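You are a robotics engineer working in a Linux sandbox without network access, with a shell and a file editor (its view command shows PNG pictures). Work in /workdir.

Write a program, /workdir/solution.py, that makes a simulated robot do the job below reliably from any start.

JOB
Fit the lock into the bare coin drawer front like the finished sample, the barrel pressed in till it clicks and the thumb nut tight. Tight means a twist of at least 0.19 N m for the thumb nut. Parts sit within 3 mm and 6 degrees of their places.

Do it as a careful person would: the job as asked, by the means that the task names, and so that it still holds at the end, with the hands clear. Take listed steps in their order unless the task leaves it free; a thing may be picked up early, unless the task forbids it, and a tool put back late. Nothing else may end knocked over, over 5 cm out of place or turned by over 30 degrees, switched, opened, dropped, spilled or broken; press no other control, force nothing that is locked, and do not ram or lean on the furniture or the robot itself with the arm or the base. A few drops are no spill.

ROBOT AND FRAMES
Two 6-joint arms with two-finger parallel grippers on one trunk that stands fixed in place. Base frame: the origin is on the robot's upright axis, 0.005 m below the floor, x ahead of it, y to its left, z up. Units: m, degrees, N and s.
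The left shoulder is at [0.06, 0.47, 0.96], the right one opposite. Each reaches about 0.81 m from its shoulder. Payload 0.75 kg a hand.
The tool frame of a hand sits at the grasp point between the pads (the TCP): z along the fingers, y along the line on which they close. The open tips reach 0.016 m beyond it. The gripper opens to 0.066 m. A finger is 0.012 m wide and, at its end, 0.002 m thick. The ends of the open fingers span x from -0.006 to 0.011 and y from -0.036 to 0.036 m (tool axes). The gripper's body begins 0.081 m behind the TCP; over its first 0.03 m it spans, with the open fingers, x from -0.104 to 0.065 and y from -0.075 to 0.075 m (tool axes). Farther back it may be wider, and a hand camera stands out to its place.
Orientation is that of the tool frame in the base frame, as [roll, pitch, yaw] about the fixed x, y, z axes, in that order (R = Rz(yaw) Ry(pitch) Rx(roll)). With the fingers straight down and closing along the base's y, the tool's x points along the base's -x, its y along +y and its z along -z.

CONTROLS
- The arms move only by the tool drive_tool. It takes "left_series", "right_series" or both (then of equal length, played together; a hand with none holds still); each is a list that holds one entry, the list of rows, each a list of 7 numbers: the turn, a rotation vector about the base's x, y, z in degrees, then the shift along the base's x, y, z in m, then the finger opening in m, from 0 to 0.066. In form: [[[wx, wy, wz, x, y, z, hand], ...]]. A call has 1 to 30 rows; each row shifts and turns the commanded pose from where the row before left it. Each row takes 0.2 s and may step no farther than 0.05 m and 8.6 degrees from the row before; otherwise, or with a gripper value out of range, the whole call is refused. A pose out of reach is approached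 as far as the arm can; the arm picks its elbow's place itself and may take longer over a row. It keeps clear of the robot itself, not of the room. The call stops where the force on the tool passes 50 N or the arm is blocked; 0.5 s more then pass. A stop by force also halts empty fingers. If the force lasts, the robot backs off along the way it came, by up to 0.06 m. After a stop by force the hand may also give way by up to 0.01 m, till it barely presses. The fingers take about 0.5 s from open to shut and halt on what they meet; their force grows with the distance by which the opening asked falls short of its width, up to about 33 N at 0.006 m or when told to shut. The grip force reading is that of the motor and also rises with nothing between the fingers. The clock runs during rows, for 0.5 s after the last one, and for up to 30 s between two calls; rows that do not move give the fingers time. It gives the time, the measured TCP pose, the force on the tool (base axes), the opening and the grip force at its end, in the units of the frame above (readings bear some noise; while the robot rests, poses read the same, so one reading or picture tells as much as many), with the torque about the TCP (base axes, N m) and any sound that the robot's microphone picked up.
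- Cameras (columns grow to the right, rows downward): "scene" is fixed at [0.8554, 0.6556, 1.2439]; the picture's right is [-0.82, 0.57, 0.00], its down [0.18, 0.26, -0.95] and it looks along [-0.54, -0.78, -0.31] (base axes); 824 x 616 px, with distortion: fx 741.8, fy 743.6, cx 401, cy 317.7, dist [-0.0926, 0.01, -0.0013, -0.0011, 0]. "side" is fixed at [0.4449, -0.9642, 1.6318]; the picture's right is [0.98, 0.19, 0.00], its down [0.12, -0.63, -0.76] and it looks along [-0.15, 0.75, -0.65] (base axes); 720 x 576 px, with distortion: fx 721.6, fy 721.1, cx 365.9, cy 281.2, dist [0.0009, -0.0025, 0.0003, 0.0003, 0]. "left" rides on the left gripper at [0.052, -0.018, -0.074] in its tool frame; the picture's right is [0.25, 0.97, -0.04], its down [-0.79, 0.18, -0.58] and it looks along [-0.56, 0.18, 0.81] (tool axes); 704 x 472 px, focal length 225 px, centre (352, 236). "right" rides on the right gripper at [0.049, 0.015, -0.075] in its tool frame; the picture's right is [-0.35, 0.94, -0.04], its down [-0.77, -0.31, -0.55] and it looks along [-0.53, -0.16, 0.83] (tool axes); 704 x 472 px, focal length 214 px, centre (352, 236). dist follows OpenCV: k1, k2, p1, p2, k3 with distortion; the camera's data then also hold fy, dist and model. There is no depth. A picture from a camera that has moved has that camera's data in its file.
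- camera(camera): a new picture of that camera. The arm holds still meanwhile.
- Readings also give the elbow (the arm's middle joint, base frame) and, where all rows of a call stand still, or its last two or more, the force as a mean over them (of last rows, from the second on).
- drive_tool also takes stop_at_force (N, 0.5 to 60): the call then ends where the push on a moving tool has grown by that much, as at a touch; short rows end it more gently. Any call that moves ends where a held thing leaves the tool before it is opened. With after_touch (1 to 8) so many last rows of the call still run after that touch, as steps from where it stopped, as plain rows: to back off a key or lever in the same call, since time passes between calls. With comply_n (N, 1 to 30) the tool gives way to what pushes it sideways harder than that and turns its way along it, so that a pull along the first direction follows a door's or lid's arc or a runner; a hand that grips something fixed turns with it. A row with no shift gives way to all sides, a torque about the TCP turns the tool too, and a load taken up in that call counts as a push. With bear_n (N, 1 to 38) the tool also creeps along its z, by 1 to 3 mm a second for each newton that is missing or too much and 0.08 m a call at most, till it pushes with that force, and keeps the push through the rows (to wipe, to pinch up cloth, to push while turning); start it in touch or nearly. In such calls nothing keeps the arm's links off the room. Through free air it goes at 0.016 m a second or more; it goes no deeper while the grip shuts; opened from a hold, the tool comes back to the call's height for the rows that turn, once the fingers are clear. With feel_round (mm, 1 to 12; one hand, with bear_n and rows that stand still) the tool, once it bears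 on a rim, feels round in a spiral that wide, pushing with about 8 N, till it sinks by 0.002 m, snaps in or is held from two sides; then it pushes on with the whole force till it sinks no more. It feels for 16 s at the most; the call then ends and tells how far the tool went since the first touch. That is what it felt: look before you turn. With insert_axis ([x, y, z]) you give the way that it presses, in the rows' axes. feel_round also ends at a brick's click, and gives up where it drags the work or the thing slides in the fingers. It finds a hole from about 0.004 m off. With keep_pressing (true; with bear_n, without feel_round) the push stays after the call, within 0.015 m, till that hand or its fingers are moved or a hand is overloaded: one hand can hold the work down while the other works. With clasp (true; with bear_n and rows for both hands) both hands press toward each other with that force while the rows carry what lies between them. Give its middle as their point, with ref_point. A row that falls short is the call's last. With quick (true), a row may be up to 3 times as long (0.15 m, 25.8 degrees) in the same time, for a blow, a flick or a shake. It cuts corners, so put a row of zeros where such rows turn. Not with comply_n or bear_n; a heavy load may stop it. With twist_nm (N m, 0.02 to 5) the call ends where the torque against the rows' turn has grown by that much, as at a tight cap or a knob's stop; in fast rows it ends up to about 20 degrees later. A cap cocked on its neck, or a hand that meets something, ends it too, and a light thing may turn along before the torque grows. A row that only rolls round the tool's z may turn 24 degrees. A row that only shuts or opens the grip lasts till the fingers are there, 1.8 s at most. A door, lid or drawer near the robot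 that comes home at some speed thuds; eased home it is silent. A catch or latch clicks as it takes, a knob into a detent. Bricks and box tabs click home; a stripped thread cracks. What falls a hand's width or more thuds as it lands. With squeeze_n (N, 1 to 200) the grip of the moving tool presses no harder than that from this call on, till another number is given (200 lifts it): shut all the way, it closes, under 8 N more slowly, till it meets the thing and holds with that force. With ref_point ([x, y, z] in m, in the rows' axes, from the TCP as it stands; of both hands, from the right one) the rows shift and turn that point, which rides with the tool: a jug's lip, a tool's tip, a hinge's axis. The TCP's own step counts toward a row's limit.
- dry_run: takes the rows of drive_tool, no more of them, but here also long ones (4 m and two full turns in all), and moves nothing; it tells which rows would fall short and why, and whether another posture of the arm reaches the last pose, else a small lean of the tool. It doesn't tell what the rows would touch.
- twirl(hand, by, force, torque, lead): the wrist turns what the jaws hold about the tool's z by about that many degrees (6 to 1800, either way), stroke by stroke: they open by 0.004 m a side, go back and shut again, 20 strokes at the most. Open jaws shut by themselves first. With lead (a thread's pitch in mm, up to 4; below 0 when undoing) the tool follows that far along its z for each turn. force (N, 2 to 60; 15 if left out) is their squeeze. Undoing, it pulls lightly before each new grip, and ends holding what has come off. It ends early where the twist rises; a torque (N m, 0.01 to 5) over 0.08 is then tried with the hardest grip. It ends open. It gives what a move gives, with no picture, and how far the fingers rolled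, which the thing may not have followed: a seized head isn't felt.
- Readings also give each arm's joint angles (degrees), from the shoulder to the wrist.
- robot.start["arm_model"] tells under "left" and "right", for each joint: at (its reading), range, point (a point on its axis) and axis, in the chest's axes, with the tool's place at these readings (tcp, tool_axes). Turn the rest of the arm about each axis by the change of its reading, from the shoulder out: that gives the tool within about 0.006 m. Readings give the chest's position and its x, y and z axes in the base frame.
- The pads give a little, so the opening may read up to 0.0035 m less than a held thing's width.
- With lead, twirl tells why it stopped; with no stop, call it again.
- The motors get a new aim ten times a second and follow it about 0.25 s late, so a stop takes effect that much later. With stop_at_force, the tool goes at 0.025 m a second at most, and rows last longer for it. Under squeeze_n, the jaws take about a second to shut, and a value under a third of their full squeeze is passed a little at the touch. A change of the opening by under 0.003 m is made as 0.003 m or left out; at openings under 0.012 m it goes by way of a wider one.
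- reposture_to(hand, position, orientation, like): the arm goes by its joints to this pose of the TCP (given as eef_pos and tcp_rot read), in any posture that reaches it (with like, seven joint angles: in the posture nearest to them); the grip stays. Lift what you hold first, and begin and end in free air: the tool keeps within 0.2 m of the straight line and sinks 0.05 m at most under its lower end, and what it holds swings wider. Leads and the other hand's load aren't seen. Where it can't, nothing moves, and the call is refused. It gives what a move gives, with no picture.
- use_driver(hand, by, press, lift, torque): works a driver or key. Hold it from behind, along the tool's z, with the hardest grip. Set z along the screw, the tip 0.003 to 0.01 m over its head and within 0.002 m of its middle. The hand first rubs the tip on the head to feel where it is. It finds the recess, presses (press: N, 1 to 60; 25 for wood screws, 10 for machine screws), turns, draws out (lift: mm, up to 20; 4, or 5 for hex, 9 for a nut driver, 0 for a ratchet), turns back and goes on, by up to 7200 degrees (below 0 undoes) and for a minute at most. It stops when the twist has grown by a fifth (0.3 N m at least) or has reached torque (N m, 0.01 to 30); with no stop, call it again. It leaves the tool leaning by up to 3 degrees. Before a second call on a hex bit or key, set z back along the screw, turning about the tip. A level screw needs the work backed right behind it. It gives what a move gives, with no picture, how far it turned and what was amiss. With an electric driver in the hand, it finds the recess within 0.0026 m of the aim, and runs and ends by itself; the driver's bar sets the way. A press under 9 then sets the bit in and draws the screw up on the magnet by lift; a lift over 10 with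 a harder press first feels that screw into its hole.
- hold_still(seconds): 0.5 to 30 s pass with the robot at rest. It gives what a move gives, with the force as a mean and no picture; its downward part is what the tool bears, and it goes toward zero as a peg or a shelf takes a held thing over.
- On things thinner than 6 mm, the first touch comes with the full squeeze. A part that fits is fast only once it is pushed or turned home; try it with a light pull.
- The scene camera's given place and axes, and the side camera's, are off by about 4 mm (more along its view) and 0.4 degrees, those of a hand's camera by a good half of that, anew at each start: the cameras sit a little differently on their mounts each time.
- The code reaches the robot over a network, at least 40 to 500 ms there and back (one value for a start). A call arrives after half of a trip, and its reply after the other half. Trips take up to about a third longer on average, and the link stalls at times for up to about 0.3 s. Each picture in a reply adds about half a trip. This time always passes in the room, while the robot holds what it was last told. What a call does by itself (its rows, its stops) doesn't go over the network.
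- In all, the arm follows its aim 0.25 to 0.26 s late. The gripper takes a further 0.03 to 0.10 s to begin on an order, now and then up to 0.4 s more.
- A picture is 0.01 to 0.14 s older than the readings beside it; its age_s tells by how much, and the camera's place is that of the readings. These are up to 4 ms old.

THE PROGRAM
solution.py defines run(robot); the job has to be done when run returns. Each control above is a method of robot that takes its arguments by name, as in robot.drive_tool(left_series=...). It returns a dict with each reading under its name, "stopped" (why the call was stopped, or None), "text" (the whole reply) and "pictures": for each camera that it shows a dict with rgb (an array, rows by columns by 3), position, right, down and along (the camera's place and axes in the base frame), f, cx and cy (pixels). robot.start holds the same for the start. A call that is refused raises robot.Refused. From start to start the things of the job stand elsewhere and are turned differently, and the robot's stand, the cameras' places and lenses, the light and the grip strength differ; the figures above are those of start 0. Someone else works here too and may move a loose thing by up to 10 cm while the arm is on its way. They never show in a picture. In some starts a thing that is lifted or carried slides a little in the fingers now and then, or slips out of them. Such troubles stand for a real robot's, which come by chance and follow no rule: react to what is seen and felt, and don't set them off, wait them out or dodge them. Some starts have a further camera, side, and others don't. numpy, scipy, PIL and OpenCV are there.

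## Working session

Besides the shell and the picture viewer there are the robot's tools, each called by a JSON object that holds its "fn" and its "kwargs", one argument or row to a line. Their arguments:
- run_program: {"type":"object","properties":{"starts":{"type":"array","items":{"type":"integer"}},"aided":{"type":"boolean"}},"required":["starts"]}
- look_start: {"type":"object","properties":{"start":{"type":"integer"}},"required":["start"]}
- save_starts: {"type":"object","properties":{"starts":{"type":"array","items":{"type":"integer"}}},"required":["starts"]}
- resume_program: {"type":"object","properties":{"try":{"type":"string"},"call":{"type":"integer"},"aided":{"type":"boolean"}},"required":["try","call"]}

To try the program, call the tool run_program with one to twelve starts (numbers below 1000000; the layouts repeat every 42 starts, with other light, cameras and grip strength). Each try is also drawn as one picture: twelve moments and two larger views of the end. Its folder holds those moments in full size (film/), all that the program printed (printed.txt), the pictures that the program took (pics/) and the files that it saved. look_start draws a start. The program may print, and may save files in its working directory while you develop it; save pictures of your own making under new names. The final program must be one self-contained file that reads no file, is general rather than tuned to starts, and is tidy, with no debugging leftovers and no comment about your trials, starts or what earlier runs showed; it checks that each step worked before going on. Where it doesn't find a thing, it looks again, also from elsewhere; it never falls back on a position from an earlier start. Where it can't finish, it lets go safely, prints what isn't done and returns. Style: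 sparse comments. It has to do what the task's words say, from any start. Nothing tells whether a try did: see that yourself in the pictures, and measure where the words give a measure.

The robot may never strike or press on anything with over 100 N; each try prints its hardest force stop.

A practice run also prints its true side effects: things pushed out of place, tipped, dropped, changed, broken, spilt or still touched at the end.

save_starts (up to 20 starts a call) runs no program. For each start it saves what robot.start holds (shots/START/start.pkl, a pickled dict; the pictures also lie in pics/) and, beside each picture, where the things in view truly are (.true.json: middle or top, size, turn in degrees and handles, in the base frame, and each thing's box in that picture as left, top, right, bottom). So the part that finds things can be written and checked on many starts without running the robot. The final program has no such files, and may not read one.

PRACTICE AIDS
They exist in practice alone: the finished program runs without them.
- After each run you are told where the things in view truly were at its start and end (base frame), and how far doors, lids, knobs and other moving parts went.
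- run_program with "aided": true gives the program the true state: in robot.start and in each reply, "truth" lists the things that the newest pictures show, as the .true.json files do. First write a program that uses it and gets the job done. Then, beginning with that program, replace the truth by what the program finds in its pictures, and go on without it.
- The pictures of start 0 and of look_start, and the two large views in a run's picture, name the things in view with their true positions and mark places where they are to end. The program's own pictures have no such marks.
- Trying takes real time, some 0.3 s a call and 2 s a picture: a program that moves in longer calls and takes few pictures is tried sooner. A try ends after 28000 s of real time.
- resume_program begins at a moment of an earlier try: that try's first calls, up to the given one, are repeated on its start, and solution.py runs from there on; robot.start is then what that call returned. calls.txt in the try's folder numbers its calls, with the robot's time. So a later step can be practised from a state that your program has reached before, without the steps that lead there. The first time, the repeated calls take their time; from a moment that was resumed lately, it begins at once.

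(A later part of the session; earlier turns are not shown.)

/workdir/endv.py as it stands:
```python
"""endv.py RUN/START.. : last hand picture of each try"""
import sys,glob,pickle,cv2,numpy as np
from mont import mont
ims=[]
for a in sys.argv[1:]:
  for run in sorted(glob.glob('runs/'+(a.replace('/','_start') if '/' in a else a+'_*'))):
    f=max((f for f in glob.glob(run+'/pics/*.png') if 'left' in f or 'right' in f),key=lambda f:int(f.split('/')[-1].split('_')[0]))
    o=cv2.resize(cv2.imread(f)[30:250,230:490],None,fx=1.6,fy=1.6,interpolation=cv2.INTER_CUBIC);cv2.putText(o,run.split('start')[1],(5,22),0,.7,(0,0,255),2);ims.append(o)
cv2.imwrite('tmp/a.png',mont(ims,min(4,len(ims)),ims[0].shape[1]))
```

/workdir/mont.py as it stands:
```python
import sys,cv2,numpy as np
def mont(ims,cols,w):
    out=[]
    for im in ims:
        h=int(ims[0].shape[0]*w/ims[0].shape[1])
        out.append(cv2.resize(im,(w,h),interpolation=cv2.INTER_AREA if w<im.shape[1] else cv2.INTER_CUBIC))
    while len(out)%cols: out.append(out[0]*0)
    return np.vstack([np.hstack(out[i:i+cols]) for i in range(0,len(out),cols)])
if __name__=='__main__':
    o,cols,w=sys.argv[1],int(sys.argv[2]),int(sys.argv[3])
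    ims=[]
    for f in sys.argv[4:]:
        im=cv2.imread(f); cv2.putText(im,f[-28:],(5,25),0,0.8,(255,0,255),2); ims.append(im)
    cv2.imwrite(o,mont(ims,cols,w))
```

{"fn": "run_program", "kwargs": {
  "starts": [210,211,212,213,214,215,216,217,218,219,220,221]
}}

```text
start 210: the program ran to its end; ended at 978 s after 842 calls; force stops 0; side effects: none; picture: runs/046_start210/film.png
truly, at the start (base frame, m): bare coin drawer front middle [0.503, 0.043, 0.874], turned -107.0 degrees; locking bar middle [0.425, -0.1, 0.88], turned -155.0 degrees; locking bar middle [0.498, -0.106, 0.88], turned 21.0 degrees; lock cam middle [0.448, -0.232, 0.881], turned -101.0 degrees; lock barrel middle [0.484, -0.156, 0.89], turned 2.0 degrees; thumb nut middle [0.44, -0.146, 0.877], turned -63.0 degrees; green parts tray middle [0.461, -0.154, 0.872], turned -100.0 degrees; lock sample middle [0.506, 0.245, 0.894], turned -87.0 degrees; laundry token middle [0.666, -0.13, 0.87], turned 93.0 degrees; laundry token middle [0.674, -0.103, 0.87], turned -120.0 degrees; laundry token middle [0.664, -0.077, 0.87], turned 99.0 degrees; laundry token middle [0.702, -0.136, 0.87], turned -52.0 degrees; dollar coin middle [0.675, -0.042, 0.87], turned 114.0 degrees; quarter coin middle [0.693, -0.073, 0.87], turned 129.0 degrees; dollar coin middle [0.712, -0.093, 0.87], turned -88.0 degrees; coin tray middle [0.704, -0.074, 0.873], turned 83.0 degrees
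truly, at the end (base frame, m): bare coin drawer front middle [0.435, 0.09, 0.874], turned -114.0 degrees; locking bar middle [0.447, 0.05, 0.888], turned -114.0 degrees; locking bar middle [0.423, 0.131, 0.888], turned 66.0 degrees; lock cam middle [0.435, 0.09, 0.892], turned 65.0 degrees; lock barrel middle [0.435, 0.09, 0.89], turned 64.0 degrees; thumb nut middle [0.435, 0.09, 0.903], turned -145.0 degrees; lock sample middle [0.506, 0.246, 0.894], turned -88.0 degrees; green parts tray middle [0.461, -0.154, 0.872], turned -100.0 degrees
The lock is fitted: the barrel clicked home and the nut took 0.45 N m.

start 211: the program ran to its end; ended at 1029 s after 715 calls; force stops 0; side effects: none; picture: runs/046_start211/film.png
truly, at the start (base frame, m): bare coin drawer front middle [0.465, 0.091, 0.862], turned -76.0 degrees; locking bar middle [0.38, -0.088, 0.868], turned -111.0 degrees; locking bar middle [0.422, -0.085, 0.868], turned -104.0 degrees; lock cam middle [0.4, -0.228, 0.868], turned 77.0 degrees; lock barrel middle [0.429, -0.152, 0.877], turned 37.0 degrees; thumb nut middle [0.374, -0.154, 0.865], turned -155.0 degrees; green parts tray middle [0.403, -0.14, 0.861], turned -93.0 degrees; lock sample middle [0.448, 0.329, 0.882], turned -98.0 degrees; laundry token middle [0.604, -0.128, 0.859], turned 89.0 degrees; laundry token middle [0.608, -0.072, 0.859], turned 94.0 degrees; laundry token middle [0.616, -0.1, 0.859], turned -125.0 degrees; dollar coin middle [0.622, -0.035, 0.859], turned 109.0 degrees; laundry token middle [0.636, -0.003, 0.859], turned 167.0 degrees; room key card middle [0.626, 0.201, 0.854], turned -118.0 degrees; quarter coin middle [0.638, -0.069, 0.859], turned 125.0 degrees; laundry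 token middle [0.641, -0.137, 0.859], turned -56.0 degrees
truly, at the end (base frame, m): bare coin drawer front middle [0.448, 0.111, 0.862], turned -76.0 degrees; locking bar middle [0.481, 0.088, 0.876], turned -76.0 degrees; locking bar middle [0.414, 0.135, 0.876], turned 104.0 degrees; lock cam middle [0.448, 0.111, 0.88], turned -76.0 degrees; lock barrel middle [0.448, 0.111, 0.878], turned 102.0 degrees; thumb nut middle [0.448, 0.111, 0.89], turned 40.0 degrees; lock sample middle [0.448, 0.329, 0.882], turned -98.0 degrees; green parts tray middle [0.407, -0.141, 0.861], turned -94.0 degrees; room key card middle [0.625, 0.294, 0.854], turned -149.0 degrees; room key card middle [0.626, 0.201, 0.854], turned -118.0 degrees
The lock is fitted: the barrel clicked home and the nut took 0.46 N m.

start 212: the program ran to its end; ended at 1266 s after 811 calls; force stops 0; side effects: none; picture: runs/046_start212/film.png
truly, at the start (base frame, m): bare coin drawer front middle [0.427, 0.211, 0.862], turned -99.0 degrees; locking bar middle [0.409, -0.046, 0.868], turned -37.0 degrees; locking bar middle [0.475, -0.017, 0.868], turned 73.0 degrees; lock cam middle [0.488, -0.152, 0.869], turned 99.0 degrees; lock barrel middle [0.482, -0.077, 0.877], turned -16.0 degrees; thumb nut middle [0.42, -0.107, 0.865], turned 11.0 degrees; lock sample middle [0.421, 0.404, 0.88], turned -72.0 degrees; room key card middle [0.576, 0.264, 0.855], turned -16.0 degrees
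truly, at the end (base frame, m): bare coin drawer front middle [0.43, 0.206, 0.862], turned -113.0 degrees; locking bar middle [0.418, 0.242, 0.875], turned 67.0 degrees; locking bar middle [0.441, 0.169, 0.875], turned -113.0 degrees; lock cam middle [0.43, 0.206, 0.879], turned -114.0 degrees; lock barrel middle [0.43, 0.206, 0.877], turned 64.0 degrees; thumb nut middle [0.43, 0.207, 0.888], turned -33.0 degrees; lock sample middle [0.421, 0.404, 0.88], turned -72.0 degrees; room key card middle [0.576, 0.264, 0.855], turned -16.0 degrees; room key card middle [0.592, 0.457, 0.855], turned -66.0 degrees; green parts tray middle [0.456, -0.082, 0.861], turned -69.0 degrees; lint brush middle [0.68, 0.343, 0.871], turned 97.0 degrees
The bar fell from the fingers and has to be taken again.
The lock is fitted: the barrel clicked home and the nut took 0.43 N m.

start 213: the program ran to its end; ended at 854 s after 755 calls; force stops 0; side effects: none; picture: runs/046_start213/film.png
truly, at the start (base frame, m): 
truly, at the end (base frame, m): 
The lock is fitted: the barrel clicked home and the nut took 0.46 N m.

start 214: the program ran to its end; ended at 941 s after 834 calls; force stops 0; side effects: none; picture: runs/046_start214/film.png
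truly, at the start (base frame, m): bare coin drawer front middle [0.47, 0.174, 0.865], turned -81.0 degrees; locking bar middle [0.43, 0.003, 0.871], turned -57.0 degrees; locking bar middle [0.49, 0.006, 0.871], turned -113.0 degrees; lock cam middle [0.438, -0.136, 0.87], turned 113.0 degrees; lock barrel middle [0.465, -0.074, 0.88], turned -126.0 degrees; thumb nut middle [0.389, -0.072, 0.867], turned -20.0 degrees; green parts tray middle [0.449, -0.05, 0.862], turned -95.0 degrees; lock sample middle [0.419, 0.37, 0.885], turned -95.0 degrees; room key card middle [0.579, 0.276, 0.856], turned -49.0 degrees; laundry token middle [0.626, -0.008, 0.861], turned 97.0 degrees; dollar coin middle [0.63, 0.09, 0.861], turned 118.0 degrees; laundry token middle [0.639, 0.124, 0.861], turned 175.0 degrees; laundry token middle [0.621, 0.05, 0.861], turned 103.0 degrees; laundry token middle [0.634, 0.023, 0.861], turned -116.0 degrees; quarter coin middle [0.651, 0.057, 0.861], turned 133.0 degrees; quarter coin middle [0.662, 0.089, 0.861], turned 11.0 degrees
truly, at the end (base frame, m): bare coin drawer front middle [0.466, 0.175, 0.865], turned -83.0 degrees; locking bar middle [0.498, 0.146, 0.879], turned -84.0 degrees; locking bar middle [0.434, 0.204, 0.879], turned 97.0 degrees; lock cam middle [0.466, 0.175, 0.883], turned 96.0 degrees; lock barrel middle [0.466, 0.175, 0.881], turned 94.0 degrees; thumb nut middle [0.466, 0.175, 0.894], turned -1.0 degrees; lock sample middle [0.419, 0.37, 0.885], turned -95.0 degrees; room key card middle [0.579, 0.276, 0.856], turned -49.0 degrees; room key card middle [0.592, 0.431, 0.856], turned -91.0 degrees; green parts tray middle [0.448, -0.049, 0.862], turned -95.0 degrees
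The lock is fitted: the barrel clicked home and the nut took 0.45 N m.

start 215: the program ran to its end; ended at 1258 s after 947 calls; force stops 0; side effects: none; picture: runs/046_start215/film.png
truly, at the start (base frame, m): bare coin drawer front middle [0.489, 0.117, 0.859], turned -92.0 degrees; locking bar middle [0.472, -0.132, 0.865], turned -21.0 degrees; locking bar middle [0.524, -0.095, 0.865], turned 103.0 degrees; lock cam middle [0.515, -0.262, 0.866], turned -116.0 degrees; lock barrel middle [0.533, -0.198, 0.875], turned 32.0 degrees; thumb nut middle [0.475, -0.181, 0.862], turned -61.0 degrees; green parts tray middle [0.498, -0.174, 0.858], turned -83.0 degrees; lock sample middle [0.481, 0.286, 0.879], turned -96.0 degrees; room key card middle [0.646, 0.127, 0.851], turned 73.0 degrees; laundry token middle [0.679, -0.075, 0.856], turned 110.0 degrees; laundry token middle [0.69, -0.129, 0.856], turned 104.0 degrees
truly, at the end (base frame, m): bare coin drawer front middle [0.465, 0.117, 0.859], turned -93.0 degrees; locking bar middle [0.491, 0.085, 0.873], turned -93.0 degrees; locking bar middle [0.44, 0.149, 0.873], turned 88.0 degrees; lock cam middle [0.465, 0.117, 0.877], turned -93.0 degrees; lock barrel middle [0.465, 0.117, 0.875], turned 85.0 degrees; thumb nut middle [0.465, 0.117, 0.887], turned 16.0 degrees; lock sample middle [0.481, 0.286, 0.879], turned -96.0 degrees; green parts tray middle [0.498, -0.174, 0.858], turned -83.0 degrees
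The lock is fitted: the barrel clicked home and the nut took 0.46 N m.

start 216: the program ran to its end; ended at 1091 s after 735 calls; force stops 0; side effects: none; picture: runs/046_start216/film.png
truly, at the start (base frame, m): bare coin drawer front middle [0.405, 0.135, 0.877], turned -68.0 degrees; locking bar middle [0.419, -0.038, 0.882], turned -155.0 degrees; locking bar middle [0.476, -0.025, 0.882], turned 107.0 degrees; lock cam middle [0.442, -0.17, 0.882], turned -84.0 degrees; lock barrel middle [0.448, -0.107, 0.892], turned 107.0 degrees; thumb nut middle [0.407, -0.095, 0.879], turned -143.0 degrees; green parts tray middle [0.438, -0.088, 0.875], turned -87.0 degrees; lock sample middle [0.376, 0.352, 0.896], turned -110.0 degrees; room key card middle [0.519, 0.239, 0.869], turned -28.0 degrees; dollar coin middle [0.604, 0.076, 0.873], turned 127.0 degrees; laundry token middle [0.608, 0.109, 0.873], turned -176.0 degrees; laundry token middle [0.6, 0.038, 0.873], turned 112.0 degrees; room key card middle [0.522, 0.349, 0.869], turned -97.0 degrees; laundry token middle [0.613, -0.014, 0.873], turned 106.0 degrees; laundry token middle [0.616, 0.015, 0.873], turned -107.0 degrees; quarter coin middle [0.629, 0.049, 0.873], turned 142.0 degrees
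truly, at the end (base frame, m): bare coin drawer front middle [0.402, 0.139, 0.877], turned -79.0 degrees; locking bar middle [0.434, 0.113, 0.89], turned -80.0 degrees; locking bar middle [0.37, 0.165, 0.89], turned 101.0 degrees; lock cam middle [0.402, 0.139, 0.894], turned -81.0 degrees; lock barrel middle [0.402, 0.139, 0.892], turned -172.0 degrees; thumb nut middle [0.402, 0.139, 0.904], turned 107.0 degrees; lock sample middle [0.376, 0.352, 0.896], turned -110.0 degrees; room key card middle [0.522, 0.349, 0.869], turned -97.0 degrees; room key card middle [0.519, 0.239, 0.869], turned -28.0 degrees; dosing cup middle [0.633, 0.397, 0.902], turned 72.0 degrees; green parts tray middle [0.438, -0.075, 0.875], turned -88.0 degrees; lint brush middle [0.667, 0.26, 0.886], turned 134.0 degrees
The lock is fitted: the barrel clicked home and the nut took 0.47 N m.

start 217: the program ran to its end; ended at 684 s after 587 calls; force stops 0; side effects: none; picture: runs/046_start217/film.png
truly, at the start (base frame, m): bare coin drawer front middle [0.472, -0.014, 0.862], turned -70.0 degrees; locking bar middle [0.4, -0.164, 0.868], turned 138.0 degrees; locking bar middle [0.453, -0.183, 0.868], turned -81.0 degrees; lock cam middle [0.408, -0.307, 0.869], turned -108.0 degrees; lock barrel middle [0.424, -0.259, 0.877], turned -99.0 degrees; thumb nut middle [0.392, -0.232, 0.864], turned 110.0 degrees; lock sample middle [0.422, 0.186, 0.881], turned -70.0 degrees; green parts tray middle [0.414, -0.228, 0.861], turned -96.0 degrees; room key card middle [0.596, 0.057, 0.854], turned -42.0 degrees; room key card middle [0.608, 0.174, 0.854], turned -145.0 degrees; laundry token middle [0.622, -0.064, 0.858], turned 177.0 degrees; dollar coin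 middle [0.614, -0.098, 0.858], turned 120.0 degrees; laundry token middle [0.607, -0.138, 0.858], turned 105.0 degrees
truly, at the end (base frame, m): bare coin drawer front middle [0.353, 0.021, 0.862], turned -81.0 degrees; locking bar middle [0.322, 0.048, 0.876], turned 99.0 degrees; locking bar middle [0.384, -0.006, 0.876], turned -81.0 degrees; lock cam middle [0.353, 0.021, 0.879], turned -81.0 degrees; lock barrel middle [0.353, 0.021, 0.877], turned -82.0 degrees; thumb nut middle [0.353, 0.021, 0.889], turned -97.0 degrees; green parts tray middle [0.414, -0.228, 0.861], turned -96.0 degrees; lock sample middle [0.422, 0.187, 0.881], turned -70.0 degrees; laundry token middle [0.614, -0.194, 0.858], turned 99.0 degrees; room key card middle [0.608, 0.174, 0.854], turned -145.0 degrees; laundry token middle [0.62, -0.164, 0.858], turned -114.0 degrees; laundry token middle [0.607, -0.138, 0.858], turned 105.0 degrees
The lock is fitted: the barrel clicked home and the nut took 0.44 N m.

start 218: the program ran to its end; ended at 1061 s after 860 calls; force stops 0; side effects: none; picture: runs/046_start218/film.png
truly, at the start (base frame, m): bare coin drawer front middle [0.478, 0.078, 0.861], turned -92.0 degrees; locking bar middle [0.426, -0.175, 0.867], turned -98.0 degrees; locking bar middle [0.492, -0.135, 0.867], turned 98.0 degrees; lock cam middle [0.499, -0.286, 0.867], turned 109.0 degrees; lock barrel middle [0.51, -0.209, 0.877], turned 103.0 degrees; thumb nut middle [0.462, -0.228, 0.863], turned -176.0 degrees; green parts tray middle [0.477, -0.21, 0.859], turned -76.0 degrees; lock sample middle [0.458, 0.263, 0.881], turned -71.0 degrees; laundry token middle [0.631, -0.103, 0.857], turned 108.0 degrees; laundry token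 middle [0.641, -0.157, 0.857], turned 102.0 degrees; laundry token middle [0.647, -0.128, 0.857], turned -112.0 degrees; room key card middle [0.598, 0.217, 0.853], turned -85.0 degrees; dollar coin middle [0.638, -0.065, 0.857], turned 123.0 degrees; room key card middle [0.634, 0.096, 0.853], turned -71.0 degrees; quarter coin middle [0.663, -0.094, 0.857], turned 138.0 degrees; laundry token middle [0.645, -0.032, 0.857], turned 180.0 degrees
truly, at the end (base frame, m): bare coin drawer front middle [0.45, 0.093, 0.861], turned -100.0 degrees; locking bar middle [0.472, 0.057, 0.875], turned -100.0 degrees; locking bar middle [0.428, 0.13, 0.875], turned 80.0 degrees; lock cam middle [0.45, 0.093, 0.879], turned -102.0 degrees; lock barrel middle [0.45, 0.094, 0.877], turned 166.0 degrees; thumb nut middle [0.45, 0.094, 0.89], turned -136.0 degrees; lock sample middle [0.458, 0.265, 0.881], turned -72.0 degrees; green parts tray middle [0.478, -0.21, 0.859], turned -76.0 degrees; room key card middle [0.598, 0.217, 0.853], turned -85.0 degrees; dosing cup middle [0.668, 0.274, 0.887], turned 41.0 degrees
The bar fell from the fingers and has to be taken again.
The cam fell from the fingers and has to be taken again.
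The lock is fitted: the barrel clicked home and the nut took 0.45 N m.

start 219: the program ran to its end; ended at 1502 s after 942 calls; force stops 0; side effects: none; picture: runs/046_start219/film.png
truly, at the start (base frame, m): bare coin drawer front middle [0.464, 0.088, 0.862], turned -85.0 degrees; locking bar middle [0.366, -0.1, 0.868], turned -127.0 degrees; locking bar middle [0.453, -0.112, 0.868], turned -108.0 degrees; lock cam middle [0.4, -0.243, 0.87], turned -120.0 degrees; lock barrel middle [0.448, -0.21, 0.877], turned 172.0 degrees; thumb nut middle [0.378, -0.176, 0.865], turned -123.0 degrees; green parts tray middle [0.406, -0.165, 0.862], turned -93.0 degrees; lock sample middle [0.465, 0.317, 0.881], turned -75.0 degrees; room key card middle [0.599, 0.117, 0.855], turned -119.0 degrees; laundry token middle [0.607, -0.119, 0.859], turned 89.0 degrees; laundry token middle [0.609, -0.068, 0.859], turned 95.0 degrees; laundry token middle [0.617, -0.094, 0.859], turned -125.0 degrees; dollar coin middle [0.623, -0.034, 0.859], turned 109.0 degrees; laundry token middle [0.636, -0.004, 0.859], turned 167.0 degrees; laundry token middle [0.642, -0.129, 0.859], turned -56.0 degrees
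truly, at the end (base frame, m): bare coin drawer front middle [0.45, 0.102, 0.862], turned -92.0 degrees; locking bar middle [0.425, 0.132, 0.875], turned 88.0 degrees; locking bar middle [0.474, 0.071, 0.875], turned -92.0 degrees; lock cam middle [0.45, 0.101, 0.879], turned 88.0 degrees; lock barrel middle [0.45, 0.102, 0.877], turned -93.0 degrees; thumb nut middle [0.45, 0.102, 0.889], turned 158.0 degrees; lock sample middle [0.465, 0.317, 0.881], turned -75.0 degrees; green parts tray middle [0.409, -0.161, 0.862], turned -93.0 degrees; room key card middle [0.621, 0.319, 0.855], turned -70.0 degrees
The bar fell from the fingers and has to be taken again.
The lock is fitted: the barrel clicked home and the nut took 0.39 N m.

start 220: the program ran to its end; ended at 861 s after 737 calls; force stops 0; side effects: none; picture: runs/046_start220/film.png
truly, at the start (base frame, m): bare coin drawer front middle [0.409, 0.209, 0.861], turned -101.0 degrees; locking bar middle [0.422, -0.028, 0.867], turned -109.0 degrees; locking bar middle [0.501, -0.001, 0.867], turned 153.0 degrees; lock cam middle [0.444, -0.165, 0.868], turned 84.0 degrees; lock barrel middle [0.462, -0.097, 0.875], turned -170.0 degrees; thumb nut middle [0.402, -0.114, 0.863], turned 6.0 degrees; green parts tray middle [0.455, -0.083, 0.86], turned -96.0 degrees; lock sample middle [0.477, 0.393, 0.879], turned -93.0 degrees; laundry token middle [0.629, 0.004, 0.858], turned 94.0 degrees; laundry token middle [0.627, 0.057, 0.858], turned 100.0 degrees; laundry token middle [0.638, 0.031, 0.858], turned -120.0 degrees; room key card middle [0.627, 0.216, 0.853], turned -94.0 degrees; dollar coin middle [0.639, 0.094, 0.858], turned 114.0 degrees; laundry token middle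 [0.665, -0.002, 0.858], turned -51.0 degrees; quarter coin middle [0.656, 0.062, 0.858], turned 130.0 degrees
truly, at the end (base frame, m): 
The lock is fitted: the barrel clicked home and the nut took 0.52 N m.

start 221: the program ran to its end; ended at 942 s after 797 calls; force stops 0; side effects: none; picture: runs/046_start221/film.png
truly, at the start (base frame, m): bare coin drawer front middle [0.46, 0.164, 0.871], turned -78.0 degrees; locking bar middle [0.428, 0.001, 0.877], turned -139.0 degrees; locking bar middle [0.482, -0.024, 0.877], turned 8.0 degrees; lock cam middle [0.424, -0.141, 0.878], turned -104.0 degrees; lock barrel middle [0.463, -0.068, 0.886], turned 27.0 degrees; thumb nut middle [0.415, -0.072, 0.874], turned -137.0 degrees; lock sample middle [0.485, 0.354, 0.89], turned -91.0 degrees; green parts tray middle [0.436, -0.067, 0.87], turned -100.0 degrees; room key card middle [0.616, 0.221, 0.864], turned -66.0 degrees; dollar coin middle [0.64, 0.054, 0.868], turned 114.0 degrees; laundry token middle [0.651, 0.086, 0.868], turned 171.0 degrees
truly, at the end (base frame, m): bare coin drawer front middle [0.46, 0.162, 0.871], turned -95.0 degrees; locking bar middle [0.437, 0.194, 0.885], turned 85.0 degrees; locking bar middle [0.483, 0.129, 0.885], turned -95.0 degrees; lock cam middle [0.46, 0.162, 0.888], turned -97.0 degrees; lock barrel middle [0.46, 0.162, 0.886], turned 82.0 degrees; thumb nut middle [0.46, 0.162, 0.898], turned 169.0 degrees; lock sample middle [0.485, 0.354, 0.89], turned -91.0 degrees; green parts tray middle [0.445, -0.072, 0.87], turned -101.0 degrees; room key card middle [0.645, 0.317, 0.864], turned 100.0 degrees; room key card middle [0.616, 0.221, 0.864], turned -66.0 degrees
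The lock is fitted: the barrel clicked home and the nut took 0.40 N m.
```

```bash
cd /workdir && md5sum solution.py old/final_046.py && python endv.py 046 2>&1 | tail -1
```

```text
0ef013feac915989629d0c01d69dbbb1  solution.py
0ef013feac915989629d0c01d69dbbb1  old/final_046.py
```

View /workdir/tmp/a.png

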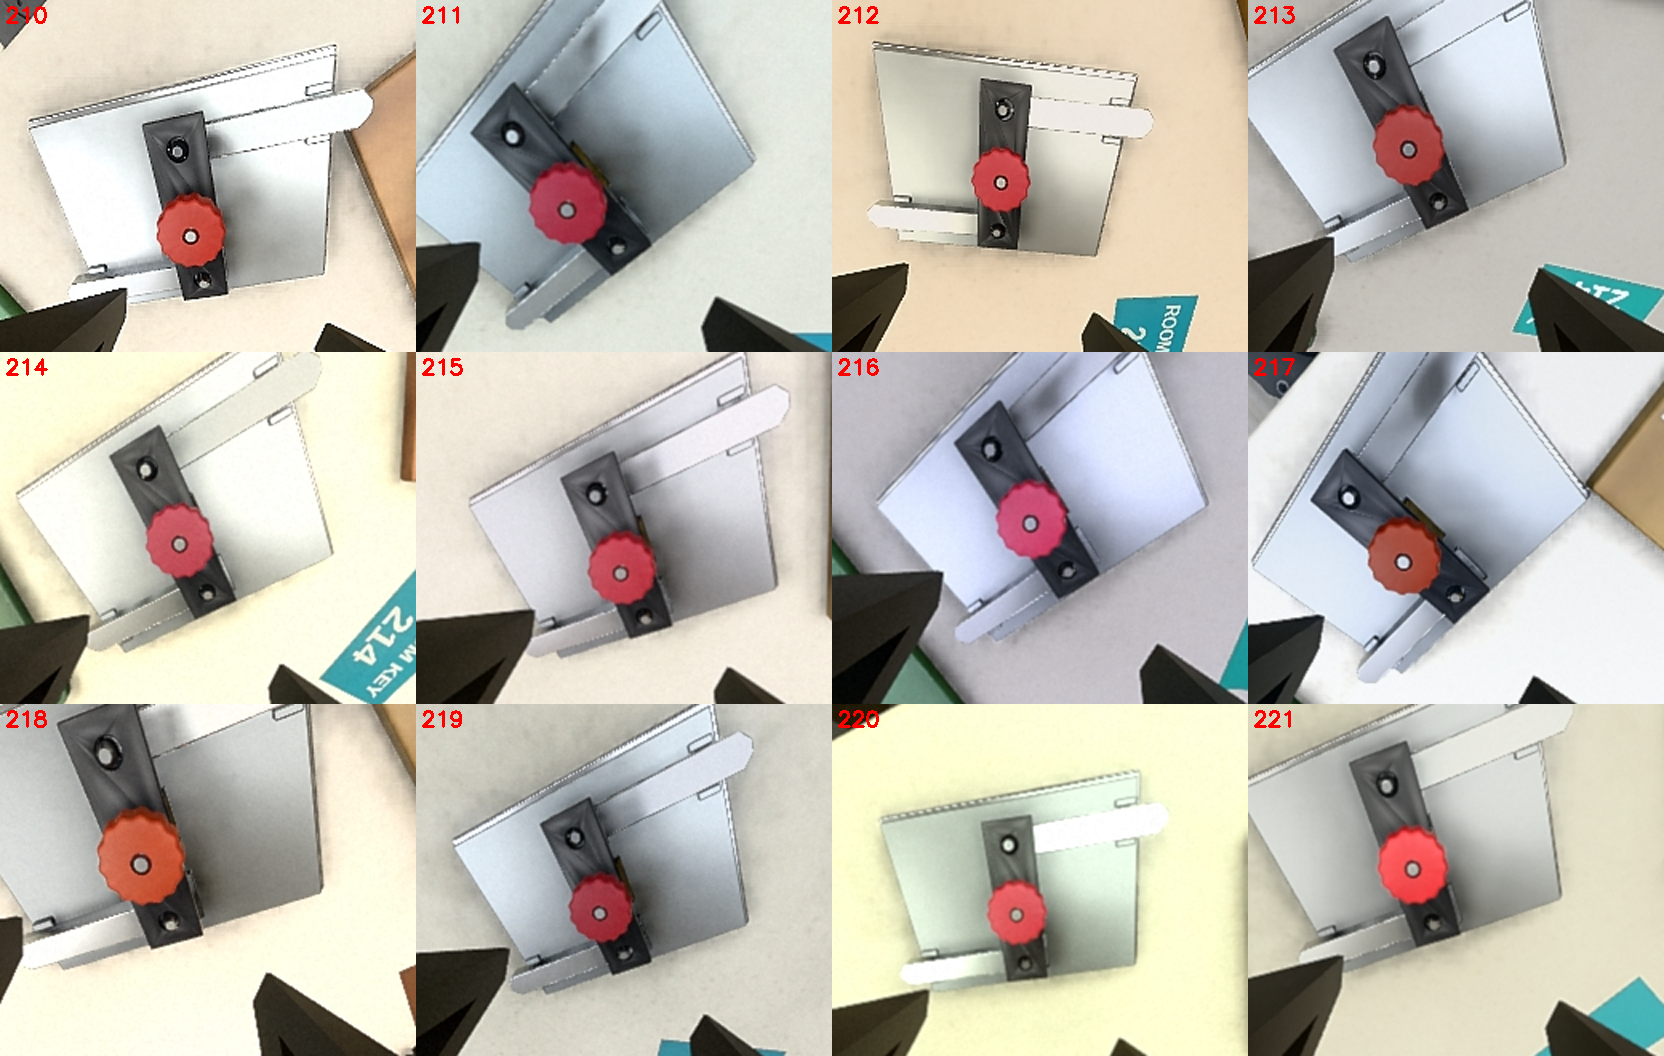

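{"fn": "run_program", "kwargs": {
  "starts": [222,223,224,225,226,227,228,229,230,231,232,233]
}}

```text
start 222: the program ran to its end; ended at 955 s after 775 calls; force stops 0; side effects: none; picture: runs/047_start222/film.png
truly, at the start (base frame, m): bare coin drawer front middle [0.428, 0.15, 0.873], turned -95.0 degrees; locking bar middle [0.402, -0.051, 0.879], turned -51.0 degrees; locking bar middle [0.452, -0.11, 0.879], turned -103.0 degrees; lock cam middle [0.372, -0.226, 0.88], turned 88.0 degrees; lock barrel middle [0.407, -0.188, 0.888], turned 3.0 degrees; thumb nut middle [0.336, -0.146, 0.876], turned 41.0 degrees; green parts tray middle [0.4, -0.14, 0.872], turned -105.0 degrees; lock sample middle [0.413, 0.358, 0.891], turned -77.0 degrees; dollar coin middle [0.579, 0.003, 0.87], turned 117.0 degrees; laundry token middle [0.589, 0.035, 0.87], turned 174.0 degrees; laundry token middle [0.569, -0.033, 0.87], turned 102.0 degrees; laundry token middle [0.582, -0.058, 0.87], turned -117.0 degrees; laundry token middle [0.574, -0.086, 0.87], turned 97.0 degrees; quarter coin middle [0.6, -0.027, 0.87], turned 133.0 degrees; quarter coin middle [0.613, 0.002, 0.87], turned 10.0 degrees; quarter coin middle [0.62, 0.032, 0.87], turned 95.0 degrees
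truly, at the end (base frame, m): bare coin drawer front middle [0.426, 0.152, 0.873], turned -99.0 degrees; locking bar middle [0.446, 0.119, 0.886], turned -99.0 degrees; locking bar middle [0.406, 0.184, 0.886], turned 81.0 degrees; lock cam middle [0.426, 0.151, 0.89], turned 79.0 degrees; lock barrel middle [0.426, 0.152, 0.888], turned -12.0 degrees; thumb nut middle [0.426, 0.151, 0.899], turned 56.0 degrees; lock sample middle [0.413, 0.358, 0.891], turned -77.0 degrees; green parts tray middle [0.4, -0.139, 0.872], turned -105.0 degrees; room key card middle [0.626, 0.354, 0.866], turned -120.0 degrees; room key card middle [0.621, 0.219, 0.866], turned -64.0 degrees; dosing cup middle [0.699, 0.371, 0.9], turned 48.0 degrees
The barrel fell from the fingers and has to be taken again.
The lock is fitted: the barrel clicked home and the nut took 0.44 N m.

start 223: the program ran to its end; ended at 1100 s after 858 calls; force stops 0; side effects: none; picture: runs/047_start223/film.png
truly, at the start (base frame, m): bare coin drawer front middle [0.513, 0.034, 0.873], turned -93.0 degrees; locking bar middle [0.472, -0.126, 0.879], turned 95.0 degrees; locking bar middle [0.517, -0.139, 0.879], turned 72.0 degrees; lock cam middle [0.482, -0.289, 0.879], turned -103.0 degrees; lock barrel middle [0.521, -0.237, 0.888], turned 122.0 degrees; thumb nut middle [0.464, -0.209, 0.876], turned 10.0 degrees; green parts tray middle [0.483, -0.207, 0.871], turned -91.0 degrees; lock sample middle [0.486, 0.278, 0.893], turned -76.0 degrees; laundry token middle [0.668, -0.139, 0.869], turned 103.0 degrees; laundry token middle [0.657, -0.085, 0.869], turned 109.0 degrees; laundry token middle [0.672, -0.11, 0.869], turned -110.0 degrees; dollar coin middle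 [0.663, -0.046, 0.87], turned 124.0 degrees; laundry token middle [0.707, -0.139, 0.869], turned -42.0 degrees; quarter coin middle [0.687, -0.075, 0.869], turned 139.0 degrees; coin tray middle [0.698, -0.074, 0.871], turned 93.0 degrees; laundry token middle [0.668, -0.012, 0.869], turned -179.0 degrees
truly, at the end (base frame, m): bare coin drawer front middle [0.443, 0.096, 0.873], turned -104.0 degrees; locking bar middle [0.462, 0.059, 0.887], turned -104.0 degrees; locking bar middle [0.424, 0.132, 0.887], turned 77.0 degrees; lock cam middle [0.443, 0.095, 0.891], turned 76.0 degrees; lock barrel middle [0.443, 0.095, 0.889], turned -105.0 degrees; thumb nut middle [0.443, 0.095, 0.901], turned 37.0 degrees; lock sample middle [0.486, 0.278, 0.893], turned -76.0 degrees; green parts tray middle [0.483, -0.207, 0.871], turned -91.0 degrees; room key card middle [0.641, 0.295, 0.865], turned -71.0 degrees
The barrel fell from the fingers and has to be taken again.
The lock is fitted: the barrel clicked home and the nut took 0.43 N m.

start 224: the program ran to its end; ended at 644 s after 563 calls; force stops 0; side effects: none; picture: runs/047_start224/film.png
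truly, at the start (base frame, m): bare coin drawer front middle [0.426, -0.097, 0.868], turned -94.0 degrees; locking bar middle [0.361, -0.23, 0.874], turned 99.0 degrees; locking bar middle [0.409, -0.221, 0.874], turned 89.0 degrees; lock cam middle [0.384, -0.362, 0.875], turned -60.0 degrees; lock barrel middle [0.417, -0.303, 0.883], turned -20.0 degrees; thumb nut middle [0.338, -0.312, 0.871], turned -113.0 degrees; green parts tray middle [0.391, -0.292, 0.867], turned -95.0 degrees; lock sample middle [0.426, 0.202, 0.887], turned -117.0 degrees; room key card middle [0.583, 0.034, 0.861], turned -72.0 degrees; room key card middle [0.578, 0.127, 0.861], turned -133.0 degrees; laundry token middle [0.579, -0.246, 0.866], turned 95.0 degrees; laundry token middle [0.576, -0.188, 0.866], turned 101.0 degrees; laundry token middle [0.588, -0.216, 0.866], turned -119.0 degrees; laundry token middle [0.599, -0.112, 0.866], turned 173.0 degrees; dollar coin middle [0.588, -0.147, 0.866], turned 116.0 degrees; laundry token middle [0.62, -0.253, 0.866], turned -50.0 degrees
truly, at the end (base frame, m): bare coin drawer front middle [0.423, -0.099, 0.868], turned -95.0 degrees; locking bar middle [0.401, -0.067, 0.882], turned 85.0 degrees; locking bar middle [0.446, -0.13, 0.882], turned -95.0 degrees; lock cam middle [0.423, -0.099, 0.885], turned -96.0 degrees; lock barrel middle [0.423, -0.099, 0.883], turned -8.0 degrees; thumb nut middle [0.423, -0.098, 0.895], turned -20.0 degrees; green parts tray middle [0.391, -0.291, 0.867], turned -95.0 degrees; lock sample middle [0.426, 0.202, 0.887], turned -117.0 degrees; laundry token middle [0.579, -0.246, 0.866], turned 95.0 degrees; laundry token middle [0.588, -0.216, 0.866], turned -119.0 degrees; laundry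 token middle [0.576, -0.188, 0.866], turned 101.0 degrees; laundry token middle [0.62, -0.253, 0.866], turned -50.0 degrees; quarter coin middle [0.609, -0.181, 0.866], turned 131.0 degrees; dollar coin middle [0.588, -0.147, 0.866], turned 116.0 degrees; quarter coin middle [0.651, -0.266, 0.866], turned -161.0 degrees; room key card middle [0.578, 0.127, 0.861], turned -133.0 degrees
The lock is fitted: the barrel clicked home and the nut took 0.46 N m.

start 225: the program ran to its end; ended at 881 s after 748 calls; force stops 0; side effects: none; picture: runs/047_start225/film.png
truly, at the start (base frame, m): bare coin drawer front middle [0.529, -0.02, 0.859], turned -117.0 degrees; locking bar middle [0.476, -0.175, 0.865], turned -74.0 degrees; locking bar middle [0.538, -0.189, 0.865], turned 82.0 degrees; lock cam middle [0.499, -0.327, 0.866], turned 84.0 degrees; lock barrel middle [0.52, -0.264, 0.874], turned 89.0 degrees; thumb nut middle [0.475, -0.248, 0.862], turned -136.0 degrees; green parts tray middle [0.514, -0.247, 0.858], turned -100.0 degrees; lock sample middle [0.53, 0.17, 0.877], turned -103.0 degrees; laundry token middle [0.67, -0.231, 0.856], turned 89.0 degrees; laundry token middle [0.672, -0.179, 0.856], turned 95.0 degrees; room key card middle [0.675, 0.011, 0.851], turned -138.0 degrees; laundry token middle [0.681, -0.205, 0.856], turned -124.0 degrees
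truly, at the end (base frame, m): bare coin drawer front middle [0.456, -0.016, 0.859], turned -122.0 degrees; locking bar middle [0.45, 0.022, 0.872], turned 58.0 degrees; locking bar middle [0.462, -0.054, 0.872], turned -122.0 degrees; lock cam middle [0.456, -0.016, 0.875], turned 58.0 degrees; lock barrel middle [0.456, -0.016, 0.873], turned 55.0 degrees; thumb nut middle [0.456, -0.016, 0.885], turned -145.0 degrees; green parts tray middle [0.514, -0.247, 0.858], turned -100.0 degrees; lock sample middle [0.53, 0.17, 0.877], turned -103.0 degrees
The lock is fitted: the barrel clicked home and the nut took 0.43 N m.

start 226: the program ran to its end; ended at 901 s after 682 calls; force stops 0; side effects: none; picture: runs/047_start226/film.png
truly, at the start (base frame, m): bare coin drawer front middle [0.466, 0.163, 0.863], turned -123.0 degrees; locking bar middle [0.374, -0.049, 0.869], turned 97.0 degrees; locking bar middle [0.43, -0.019, 0.869], turned 100.0 degrees; lock cam middle [0.414, -0.173, 0.87], turned 90.0 degrees; lock barrel middle [0.438, -0.092, 0.878], turned 96.0 degrees; thumb nut middle [0.373, -0.13, 0.866], turned -172.0 degrees; green parts tray middle [0.411, -0.096, 0.862], turned -88.0 degrees; lock sample middle [0.416, 0.369, 0.882], turned -80.0 degrees; laundry token middle [0.619, -0.035, 0.861], turned 98.0 degrees; laundry token middle [0.613, 0.017, 0.861], turned 104.0 degrees; laundry token middle [0.626, -0.008, 0.861], turned -115.0 degrees; room key card middle [0.603, 0.239, 0.856], turned -76.0 degrees; dollar coin middle [0.621, 0.054, 0.861], turned 119.0 degrees; quarter coin middle [0.642, 0.024, 0.861], turned 134.0 degrees; laundry token middle [0.657, -0.039, 0.861], turned -47.0 degrees; laundry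 token middle [0.63, 0.085, 0.861], turned 176.0 degrees
truly, at the end (base frame, m): bare coin drawer front middle [0.468, 0.166, 0.863], turned -153.0 degrees; locking bar middle [0.483, 0.202, 0.877], turned 27.0 degrees; locking bar middle [0.453, 0.129, 0.877], turned -153.0 degrees; lock cam middle [0.468, 0.165, 0.88], turned -153.0 degrees; lock barrel middle [0.468, 0.166, 0.878], turned 117.0 degrees; thumb nut middle [0.468, 0.165, 0.89], turned 165.0 degrees; lock sample middle [0.416, 0.369, 0.882], turned -80.0 degrees; green parts tray middle [0.411, -0.096, 0.862], turned -88.0 degrees; room key card middle [0.595, 0.424, 0.856], turned 87.0 degrees; room key card middle [0.603, 0.239, 0.856], turned -76.0 degrees
The lock is fitted: the barrel clicked home and the nut took 0.45 N m.

start 227: the program ran to its end; ended at 1375 s after 974 calls; force stops 0; side effects: none; picture: runs/047_start227/film.png
truly, at the start (base frame, m): 
truly, at the end (base frame, m): 
The lock is fitted: the barrel clicked home and the nut took 0.44 N m.

start 228: the program ran to its end; ended at 1069 s after 816 calls; force stops 0; side effects: none; picture: runs/047_start228/film.png
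truly, at the start (base frame, m): bare coin drawer front middle [0.436, 0.151, 0.875], turned -74.0 degrees; locking bar middle [0.391, -0.052, 0.881], turned -84.0 degrees; locking bar middle [0.455, -0.073, 0.881], turned 10.0 degrees; lock cam middle [0.443, -0.213, 0.882], turned -114.0 degrees; lock barrel middle [0.461, -0.149, 0.89], turned 178.0 degrees; thumb nut middle [0.384, -0.142, 0.877], turned -42.0 degrees; green parts tray middle [0.43, -0.129, 0.874], turned -82.0 degrees; lock sample middle [0.364, 0.341, 0.893], turned -74.0 degrees; laundry token middle [0.591, -0.03, 0.871], turned 105.0 degrees; laundry token middle [0.578, 0.023, 0.871], turned 111.0 degrees; room key card middle [0.544, 0.209, 0.867], turned -74.0 degrees; laundry token middle [0.594, -0.001, 0.871], turned -108.0 degrees; dollar coin middle [0.582, 0.063, 0.872], turned 126.0 degrees; quarter coin middle [0.606, 0.034, 0.871], turned 141.0 degrees; laundry token middle [0.586, 0.097, 0.871], turned -177.0 degrees; laundry token middle [0.629, -0.029, 0.871], turned -40.0 degrees
truly, at the end (base frame, m): bare coin drawer front middle [0.422, 0.166, 0.875], turned -75.0 degrees; locking bar middle [0.39, 0.187, 0.888], turned 105.0 degrees; locking bar middle [0.454, 0.143, 0.888], turned -75.0 degrees; lock cam middle [0.422, 0.165, 0.892], turned -76.0 degrees; lock barrel middle [0.422, 0.166, 0.889], turned -76.0 degrees; thumb nut middle [0.422, 0.166, 0.901], turned 13.0 degrees; lock sample middle [0.364, 0.341, 0.893], turned -74.0 degrees; room key card middle [0.532, 0.318, 0.867], turned -128.0 degrees; green parts tray middle [0.435, -0.128, 0.874], turned -83.0 degrees; room key card middle [0.544, 0.209, 0.867], turned -74.0 degrees; dosing cup middle [0.615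, 0.417, 0.902], turned 48.0 degrees
The lock is fitted: the barrel clicked home and the nut took 0.43 N m.

start 229: the program ran to its end; ended at 1340 s after 972 calls; force stops 0; side effects: none; picture: runs/047_start229/film.png
truly, at the start (base frame, m): bare coin drawer front middle [0.407, 0.121, 0.862], turned -97.0 degrees; locking bar middle [0.38, -0.125, 0.868], turned 115.0 degrees; locking bar middle [0.431, -0.123, 0.868], turned 139.0 degrees; lock cam middle [0.397, -0.246, 0.867], turned 78.0 degrees; lock barrel middle [0.445, -0.176, 0.877], turned 139.0 degrees; thumb nut middle [0.349, -0.155, 0.864], turned 98.0 degrees; green parts tray middle [0.398, -0.161, 0.859], turned -94.0 degrees; lock sample middle [0.433, 0.341, 0.882], turned -96.0 degrees; laundry token middle [0.575, -0.12, 0.858], turned 86.0 degrees; laundry token middle [0.588, -0.094, 0.858], turned -128.0 degrees; laundry token middle [0.58, -0.067, 0.858], turned 91.0 degrees; room key card middle [0.594, 0.143, 0.853], turned -136.0 degrees; laundry token middle [0.613, -0.132, 0.858], turned -59.0 degrees; dollar coin middle [0.597, -0.034, 0.858], turned 106.0 degrees; laundry token middle [0.612, -0.005, 0.858], turned 163.0 degrees; quarter coin middle [0.612, -0.067, 0.858], turned 121.0 degrees
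truly, at the end (base frame, m): bare coin drawer front middle [0.406, 0.122, 0.862], turned -97.0 degrees; locking bar middle [0.43, 0.087, 0.876], turned -98.0 degrees; locking bar middle [0.383, 0.158, 0.876], turned 83.0 degrees; lock cam middle [0.406, 0.122, 0.881], turned -96.0 degrees; lock barrel middle [0.406, 0.122, 0.878], turned -10.0 degrees; thumb nut middle [0.406, 0.122, 0.891], turned -97.0 degrees; lock sample middle [0.433, 0.341, 0.882], turned -96.0 degrees; green parts tray middle [0.399, -0.161, 0.859], turned -94.0 degrees; room key card middle [0.629, 0.306, 0.853], turned -157.0 degrees; laundry token middle [0.575, -0.12, 0.858], turned 86.0 degrees; room key card middle [0.594, 0.143, 0.853], turned -136.0 degrees
The barrel fell from the fingers and has to be taken again.
The cam fell from the fingers and has to be taken again.
The lock is fitted: the barrel clicked home and the nut took 0.43 N m.

start 230: the program ran to its end; ended at 837 s after 711 calls; force stops 0; side effects: none; picture: runs/047_start230/film.png
truly, at the start (base frame, m): bare coin drawer front middle [0.51, -0.021, 0.863], turned -103.0 degrees; locking bar middle [0.45, -0.184, 0.869], turned -48.0 degrees; locking bar middle [0.515, -0.192, 0.869], turned 92.0 degrees; lock cam middle [0.478, -0.327, 0.869], turned 67.0 degrees; lock barrel middle [0.515, -0.276, 0.878], turned -65.0 degrees; thumb nut middle [0.452, -0.243, 0.865], turned -68.0 degrees; green parts tray middle [0.487, -0.242, 0.862], turned -94.0 degrees; lock sample middle [0.534, 0.212, 0.882], turned -89.0 degrees; laundry token middle [0.673, -0.204, 0.859], turned 95.0 degrees; laundry token middle [0.67, -0.148, 0.859], turned 101.0 degrees; laundry token middle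 [0.681, -0.175, 0.859], turned -119.0 degrees; dollar coin middle [0.681, -0.109, 0.859], turned 115.0 degrees
truly, at the end (base frame, m): bare coin drawer front middle [0.436, 0.074, 0.863], turned -136.0 degrees; locking bar middle [0.44, 0.115, 0.877], turned 45.0 degrees; locking bar middle [0.432, 0.033, 0.877], turned -135.0 degrees; lock cam middle [0.436, 0.074, 0.881], turned -138.0 degrees; lock barrel middle [0.436, 0.074, 0.878], turned -49.0 degrees; thumb nut middle [0.436, 0.074, 0.891], turned -101.0 degrees; green parts tray middle [0.487, -0.242, 0.862], turned -94.0 degrees; lock sample middle [0.534, 0.212, 0.882], turned -89.0 degrees
The lock is fitted: the barrel clicked home and the nut took 0.43 N m.

start 231: the program ran to its end; ended at 900 s after 805 calls; force stops 0; side effects: none; picture: runs/047_start231/film.png
truly, at the start (base frame, m): bare coin drawer front middle [0.44, 0.048, 0.868], turned -99.0 degrees; locking bar middle [0.381, -0.127, 0.875], turned 94.0 degrees; locking bar middle [0.453, -0.106, 0.875], turned 68.0 degrees; lock cam middle [0.448, -0.259, 0.875], turned 107.0 degrees; lock barrel middle [0.451, -0.181, 0.884], turned -43.0 degrees; thumb nut middle [0.396, -0.201, 0.871], turned -18.0 degrees; lock sample middle [0.476, 0.268, 0.888], turned -70.0 degrees; green parts tray middle [0.442, -0.175, 0.867], turned -87.0 degrees; room key card middle [0.609, 0.151, 0.86], turned -73.0 degrees; dollar coin middle [0.626, -0.037, 0.865], turned 108.0 degrees; laundry token middle [0.61, -0.076, 0.865], turned 93.0 degrees; laundry token middle [0.642, -0.004, 0.865], turned 165.0 degrees; laundry token middle [0.618, -0.106, 0.865], turned -126.0 degrees; laundry token middle [0.605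, -0.135, 0.865], turned 88.0 degrees; quarter coin middle [0.642, -0.074, 0.865], turned 123.0 degrees
truly, at the end (base frame, m): bare coin drawer front middle [0.426, 0.078, 0.868], turned -97.0 degrees; locking bar middle [0.449, 0.043, 0.882], turned -97.0 degrees; locking bar middle [0.403, 0.113, 0.882], turned 84.0 degrees; lock cam middle [0.426, 0.078, 0.886], turned -98.0 degrees; lock barrel middle [0.426, 0.078, 0.884], turned -9.0 degrees; thumb nut middle [0.426, 0.078, 0.896], turned -106.0 degrees; lock sample middle [0.476, 0.268, 0.888], turned -70.0 degrees; green parts tray middle [0.441, -0.176, 0.867], turned -85.0 degrees; room key card middle [0.608, 0.326, 0.86], turned -94.0 degrees; room key card middle [0.609, 0.151, 0.86], turned -73.0 degrees; laundry token middle [0.605, -0.135, 0.865], turned 88.0 degrees
The lock is fitted: the barrel clicked home and the nut took 0.51 N m.

start 232: the program ran to its end; ended at 1022 s after 762 calls; force stops 0; side effects: none; picture: runs/047_start232/film.png
truly, at the start (base frame, m): bare coin drawer front middle [0.389, 0.155, 0.873], turned -82.0 degrees; locking bar middle [0.417, -0.07, 0.879], turned -71.0 degrees; locking bar middle [0.485, -0.042, 0.879], turned 157.0 degrees; lock cam middle [0.461, -0.207, 0.88], turned -104.0 degrees; lock barrel middle [0.474, -0.151, 0.888], turned 21.0 degrees; thumb nut middle [0.408, -0.147, 0.875], turned -129.0 degrees; lock sample middle [0.384, 0.356, 0.891], turned -94.0 degrees; green parts tray middle [0.456, -0.12, 0.872], turned -85.0 degrees; room key card middle [0.621, 0.266, 0.865], turned -115.0 degrees; laundry token middle [0.631, 0.072, 0.869], turned 179.0 degrees; room key card middle [0.573, 0.394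, 0.865], turned -116.0 degrees; dollar coin middle [0.624, 0.04, 0.869], turned 122.0 degrees; laundry token middle [0.617, 0.001, 0.869], turned 107.0 degrees; quarter coin middle [0.66, 0.072, 0.869], turned 100.0 degrees; quarter coin middle [0.656, 0.041, 0.869], turned 15.0 degrees; quarter coin middle [0.647, 0.01, 0.869], turned 137.0 degrees
truly, at the end (base frame, m): bare coin drawer front middle [0.391, 0.164, 0.873], turned -89.0 degrees; locking bar middle [0.418, 0.135, 0.886], turned -89.0 degrees; locking bar middle [0.365, 0.193, 0.886], turned 92.0 degrees; lock cam middle [0.391, 0.164, 0.89], turned 90.0 degrees; lock barrel middle [0.391, 0.164, 0.887], turned 89.0 degrees; thumb nut middle [0.391, 0.164, 0.899], turned -21.0 degrees; lock sample middle [0.384, 0.356, 0.891], turned -94.0 degrees; room key card middle [0.573, 0.394, 0.865], turned -116.0 degrees; green parts tray middle [0.456, -0.121, 0.872], turned -85.0 degrees; room key card middle [0.621, 0.266, 0.865], turned -115.0 degrees; dosing cup middle [0.686, 0.365, 0.899], turned 122.0 degrees
The lock is fitted: the barrel clicked home and the nut took 0.38 N m.

start 233: the program ran to its end; ended at 1155 s after 981 calls; force stops 0; side effects: none; picture: runs/047_start233/film.png
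truly, at the start (base frame, m): bare coin drawer front middle [0.469, 0.019, 0.871], turned -81.0 degrees; locking bar middle [0.452, -0.148, 0.877], turned 21.0 degrees; locking bar middle [0.505, -0.138, 0.877], turned 90.0 degrees; lock cam middle [0.493, -0.268, 0.878], turned -89.0 degrees; lock barrel middle [0.501, -0.202, 0.886], turned -171.0 degrees; thumb nut middle [0.437, -0.214, 0.874], turned 91.0 degrees; green parts tray middle [0.483, -0.192, 0.87], turned -86.0 degrees; lock sample middle [0.437, 0.259, 0.89], turned -103.0 degrees; laundry token middle [0.668, -0.141, 0.868], turned 108.0 degrees; laundry token middle [0.654, -0.091, 0.868], turned 114.0 degrees; laundry token middle [0.671, -0.113, 0.868], turned -106.0 degrees; dollar coin middle [0.656, -0.055, 0.868], turned 129.0 degrees; quarter coin middle [0.682, -0.08, 0.868], turned 144.0 degrees; laundry token middle [0.707, -0.138, 0.868], turned -37.0 degrees; laundry token middle [0.659, -0.023, 0.868], turned -174.0 degrees; coin tray middle [0.693, -0.078, 0.87], turned 97.0 degrees
truly, at the end (base frame, m): bare coin drawer front middle [0.425, 0.083, 0.871], turned -149.0 degrees; locking bar middle [0.438, 0.12, 0.884], turned 31.0 degrees; locking bar middle [0.413, 0.046, 0.884], turned -148.0 degrees; lock cam middle [0.426, 0.083, 0.888], turned 29.0 degrees; lock barrel middle [0.425, 0.083, 0.886], turned -152.0 degrees; thumb nut middle [0.425, 0.083, 0.897], turned -5.0 degrees; lock sample middle [0.437, 0.259, 0.89], turned -103.0 degrees; green parts tray middle [0.483, -0.192, 0.87], turned -86.0 degrees; room key card middle [0.642, 0.286, 0.864], turned -108.0 degrees
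The lock is fitted: the barrel clicked home and the nut took 0.41 N m.
```

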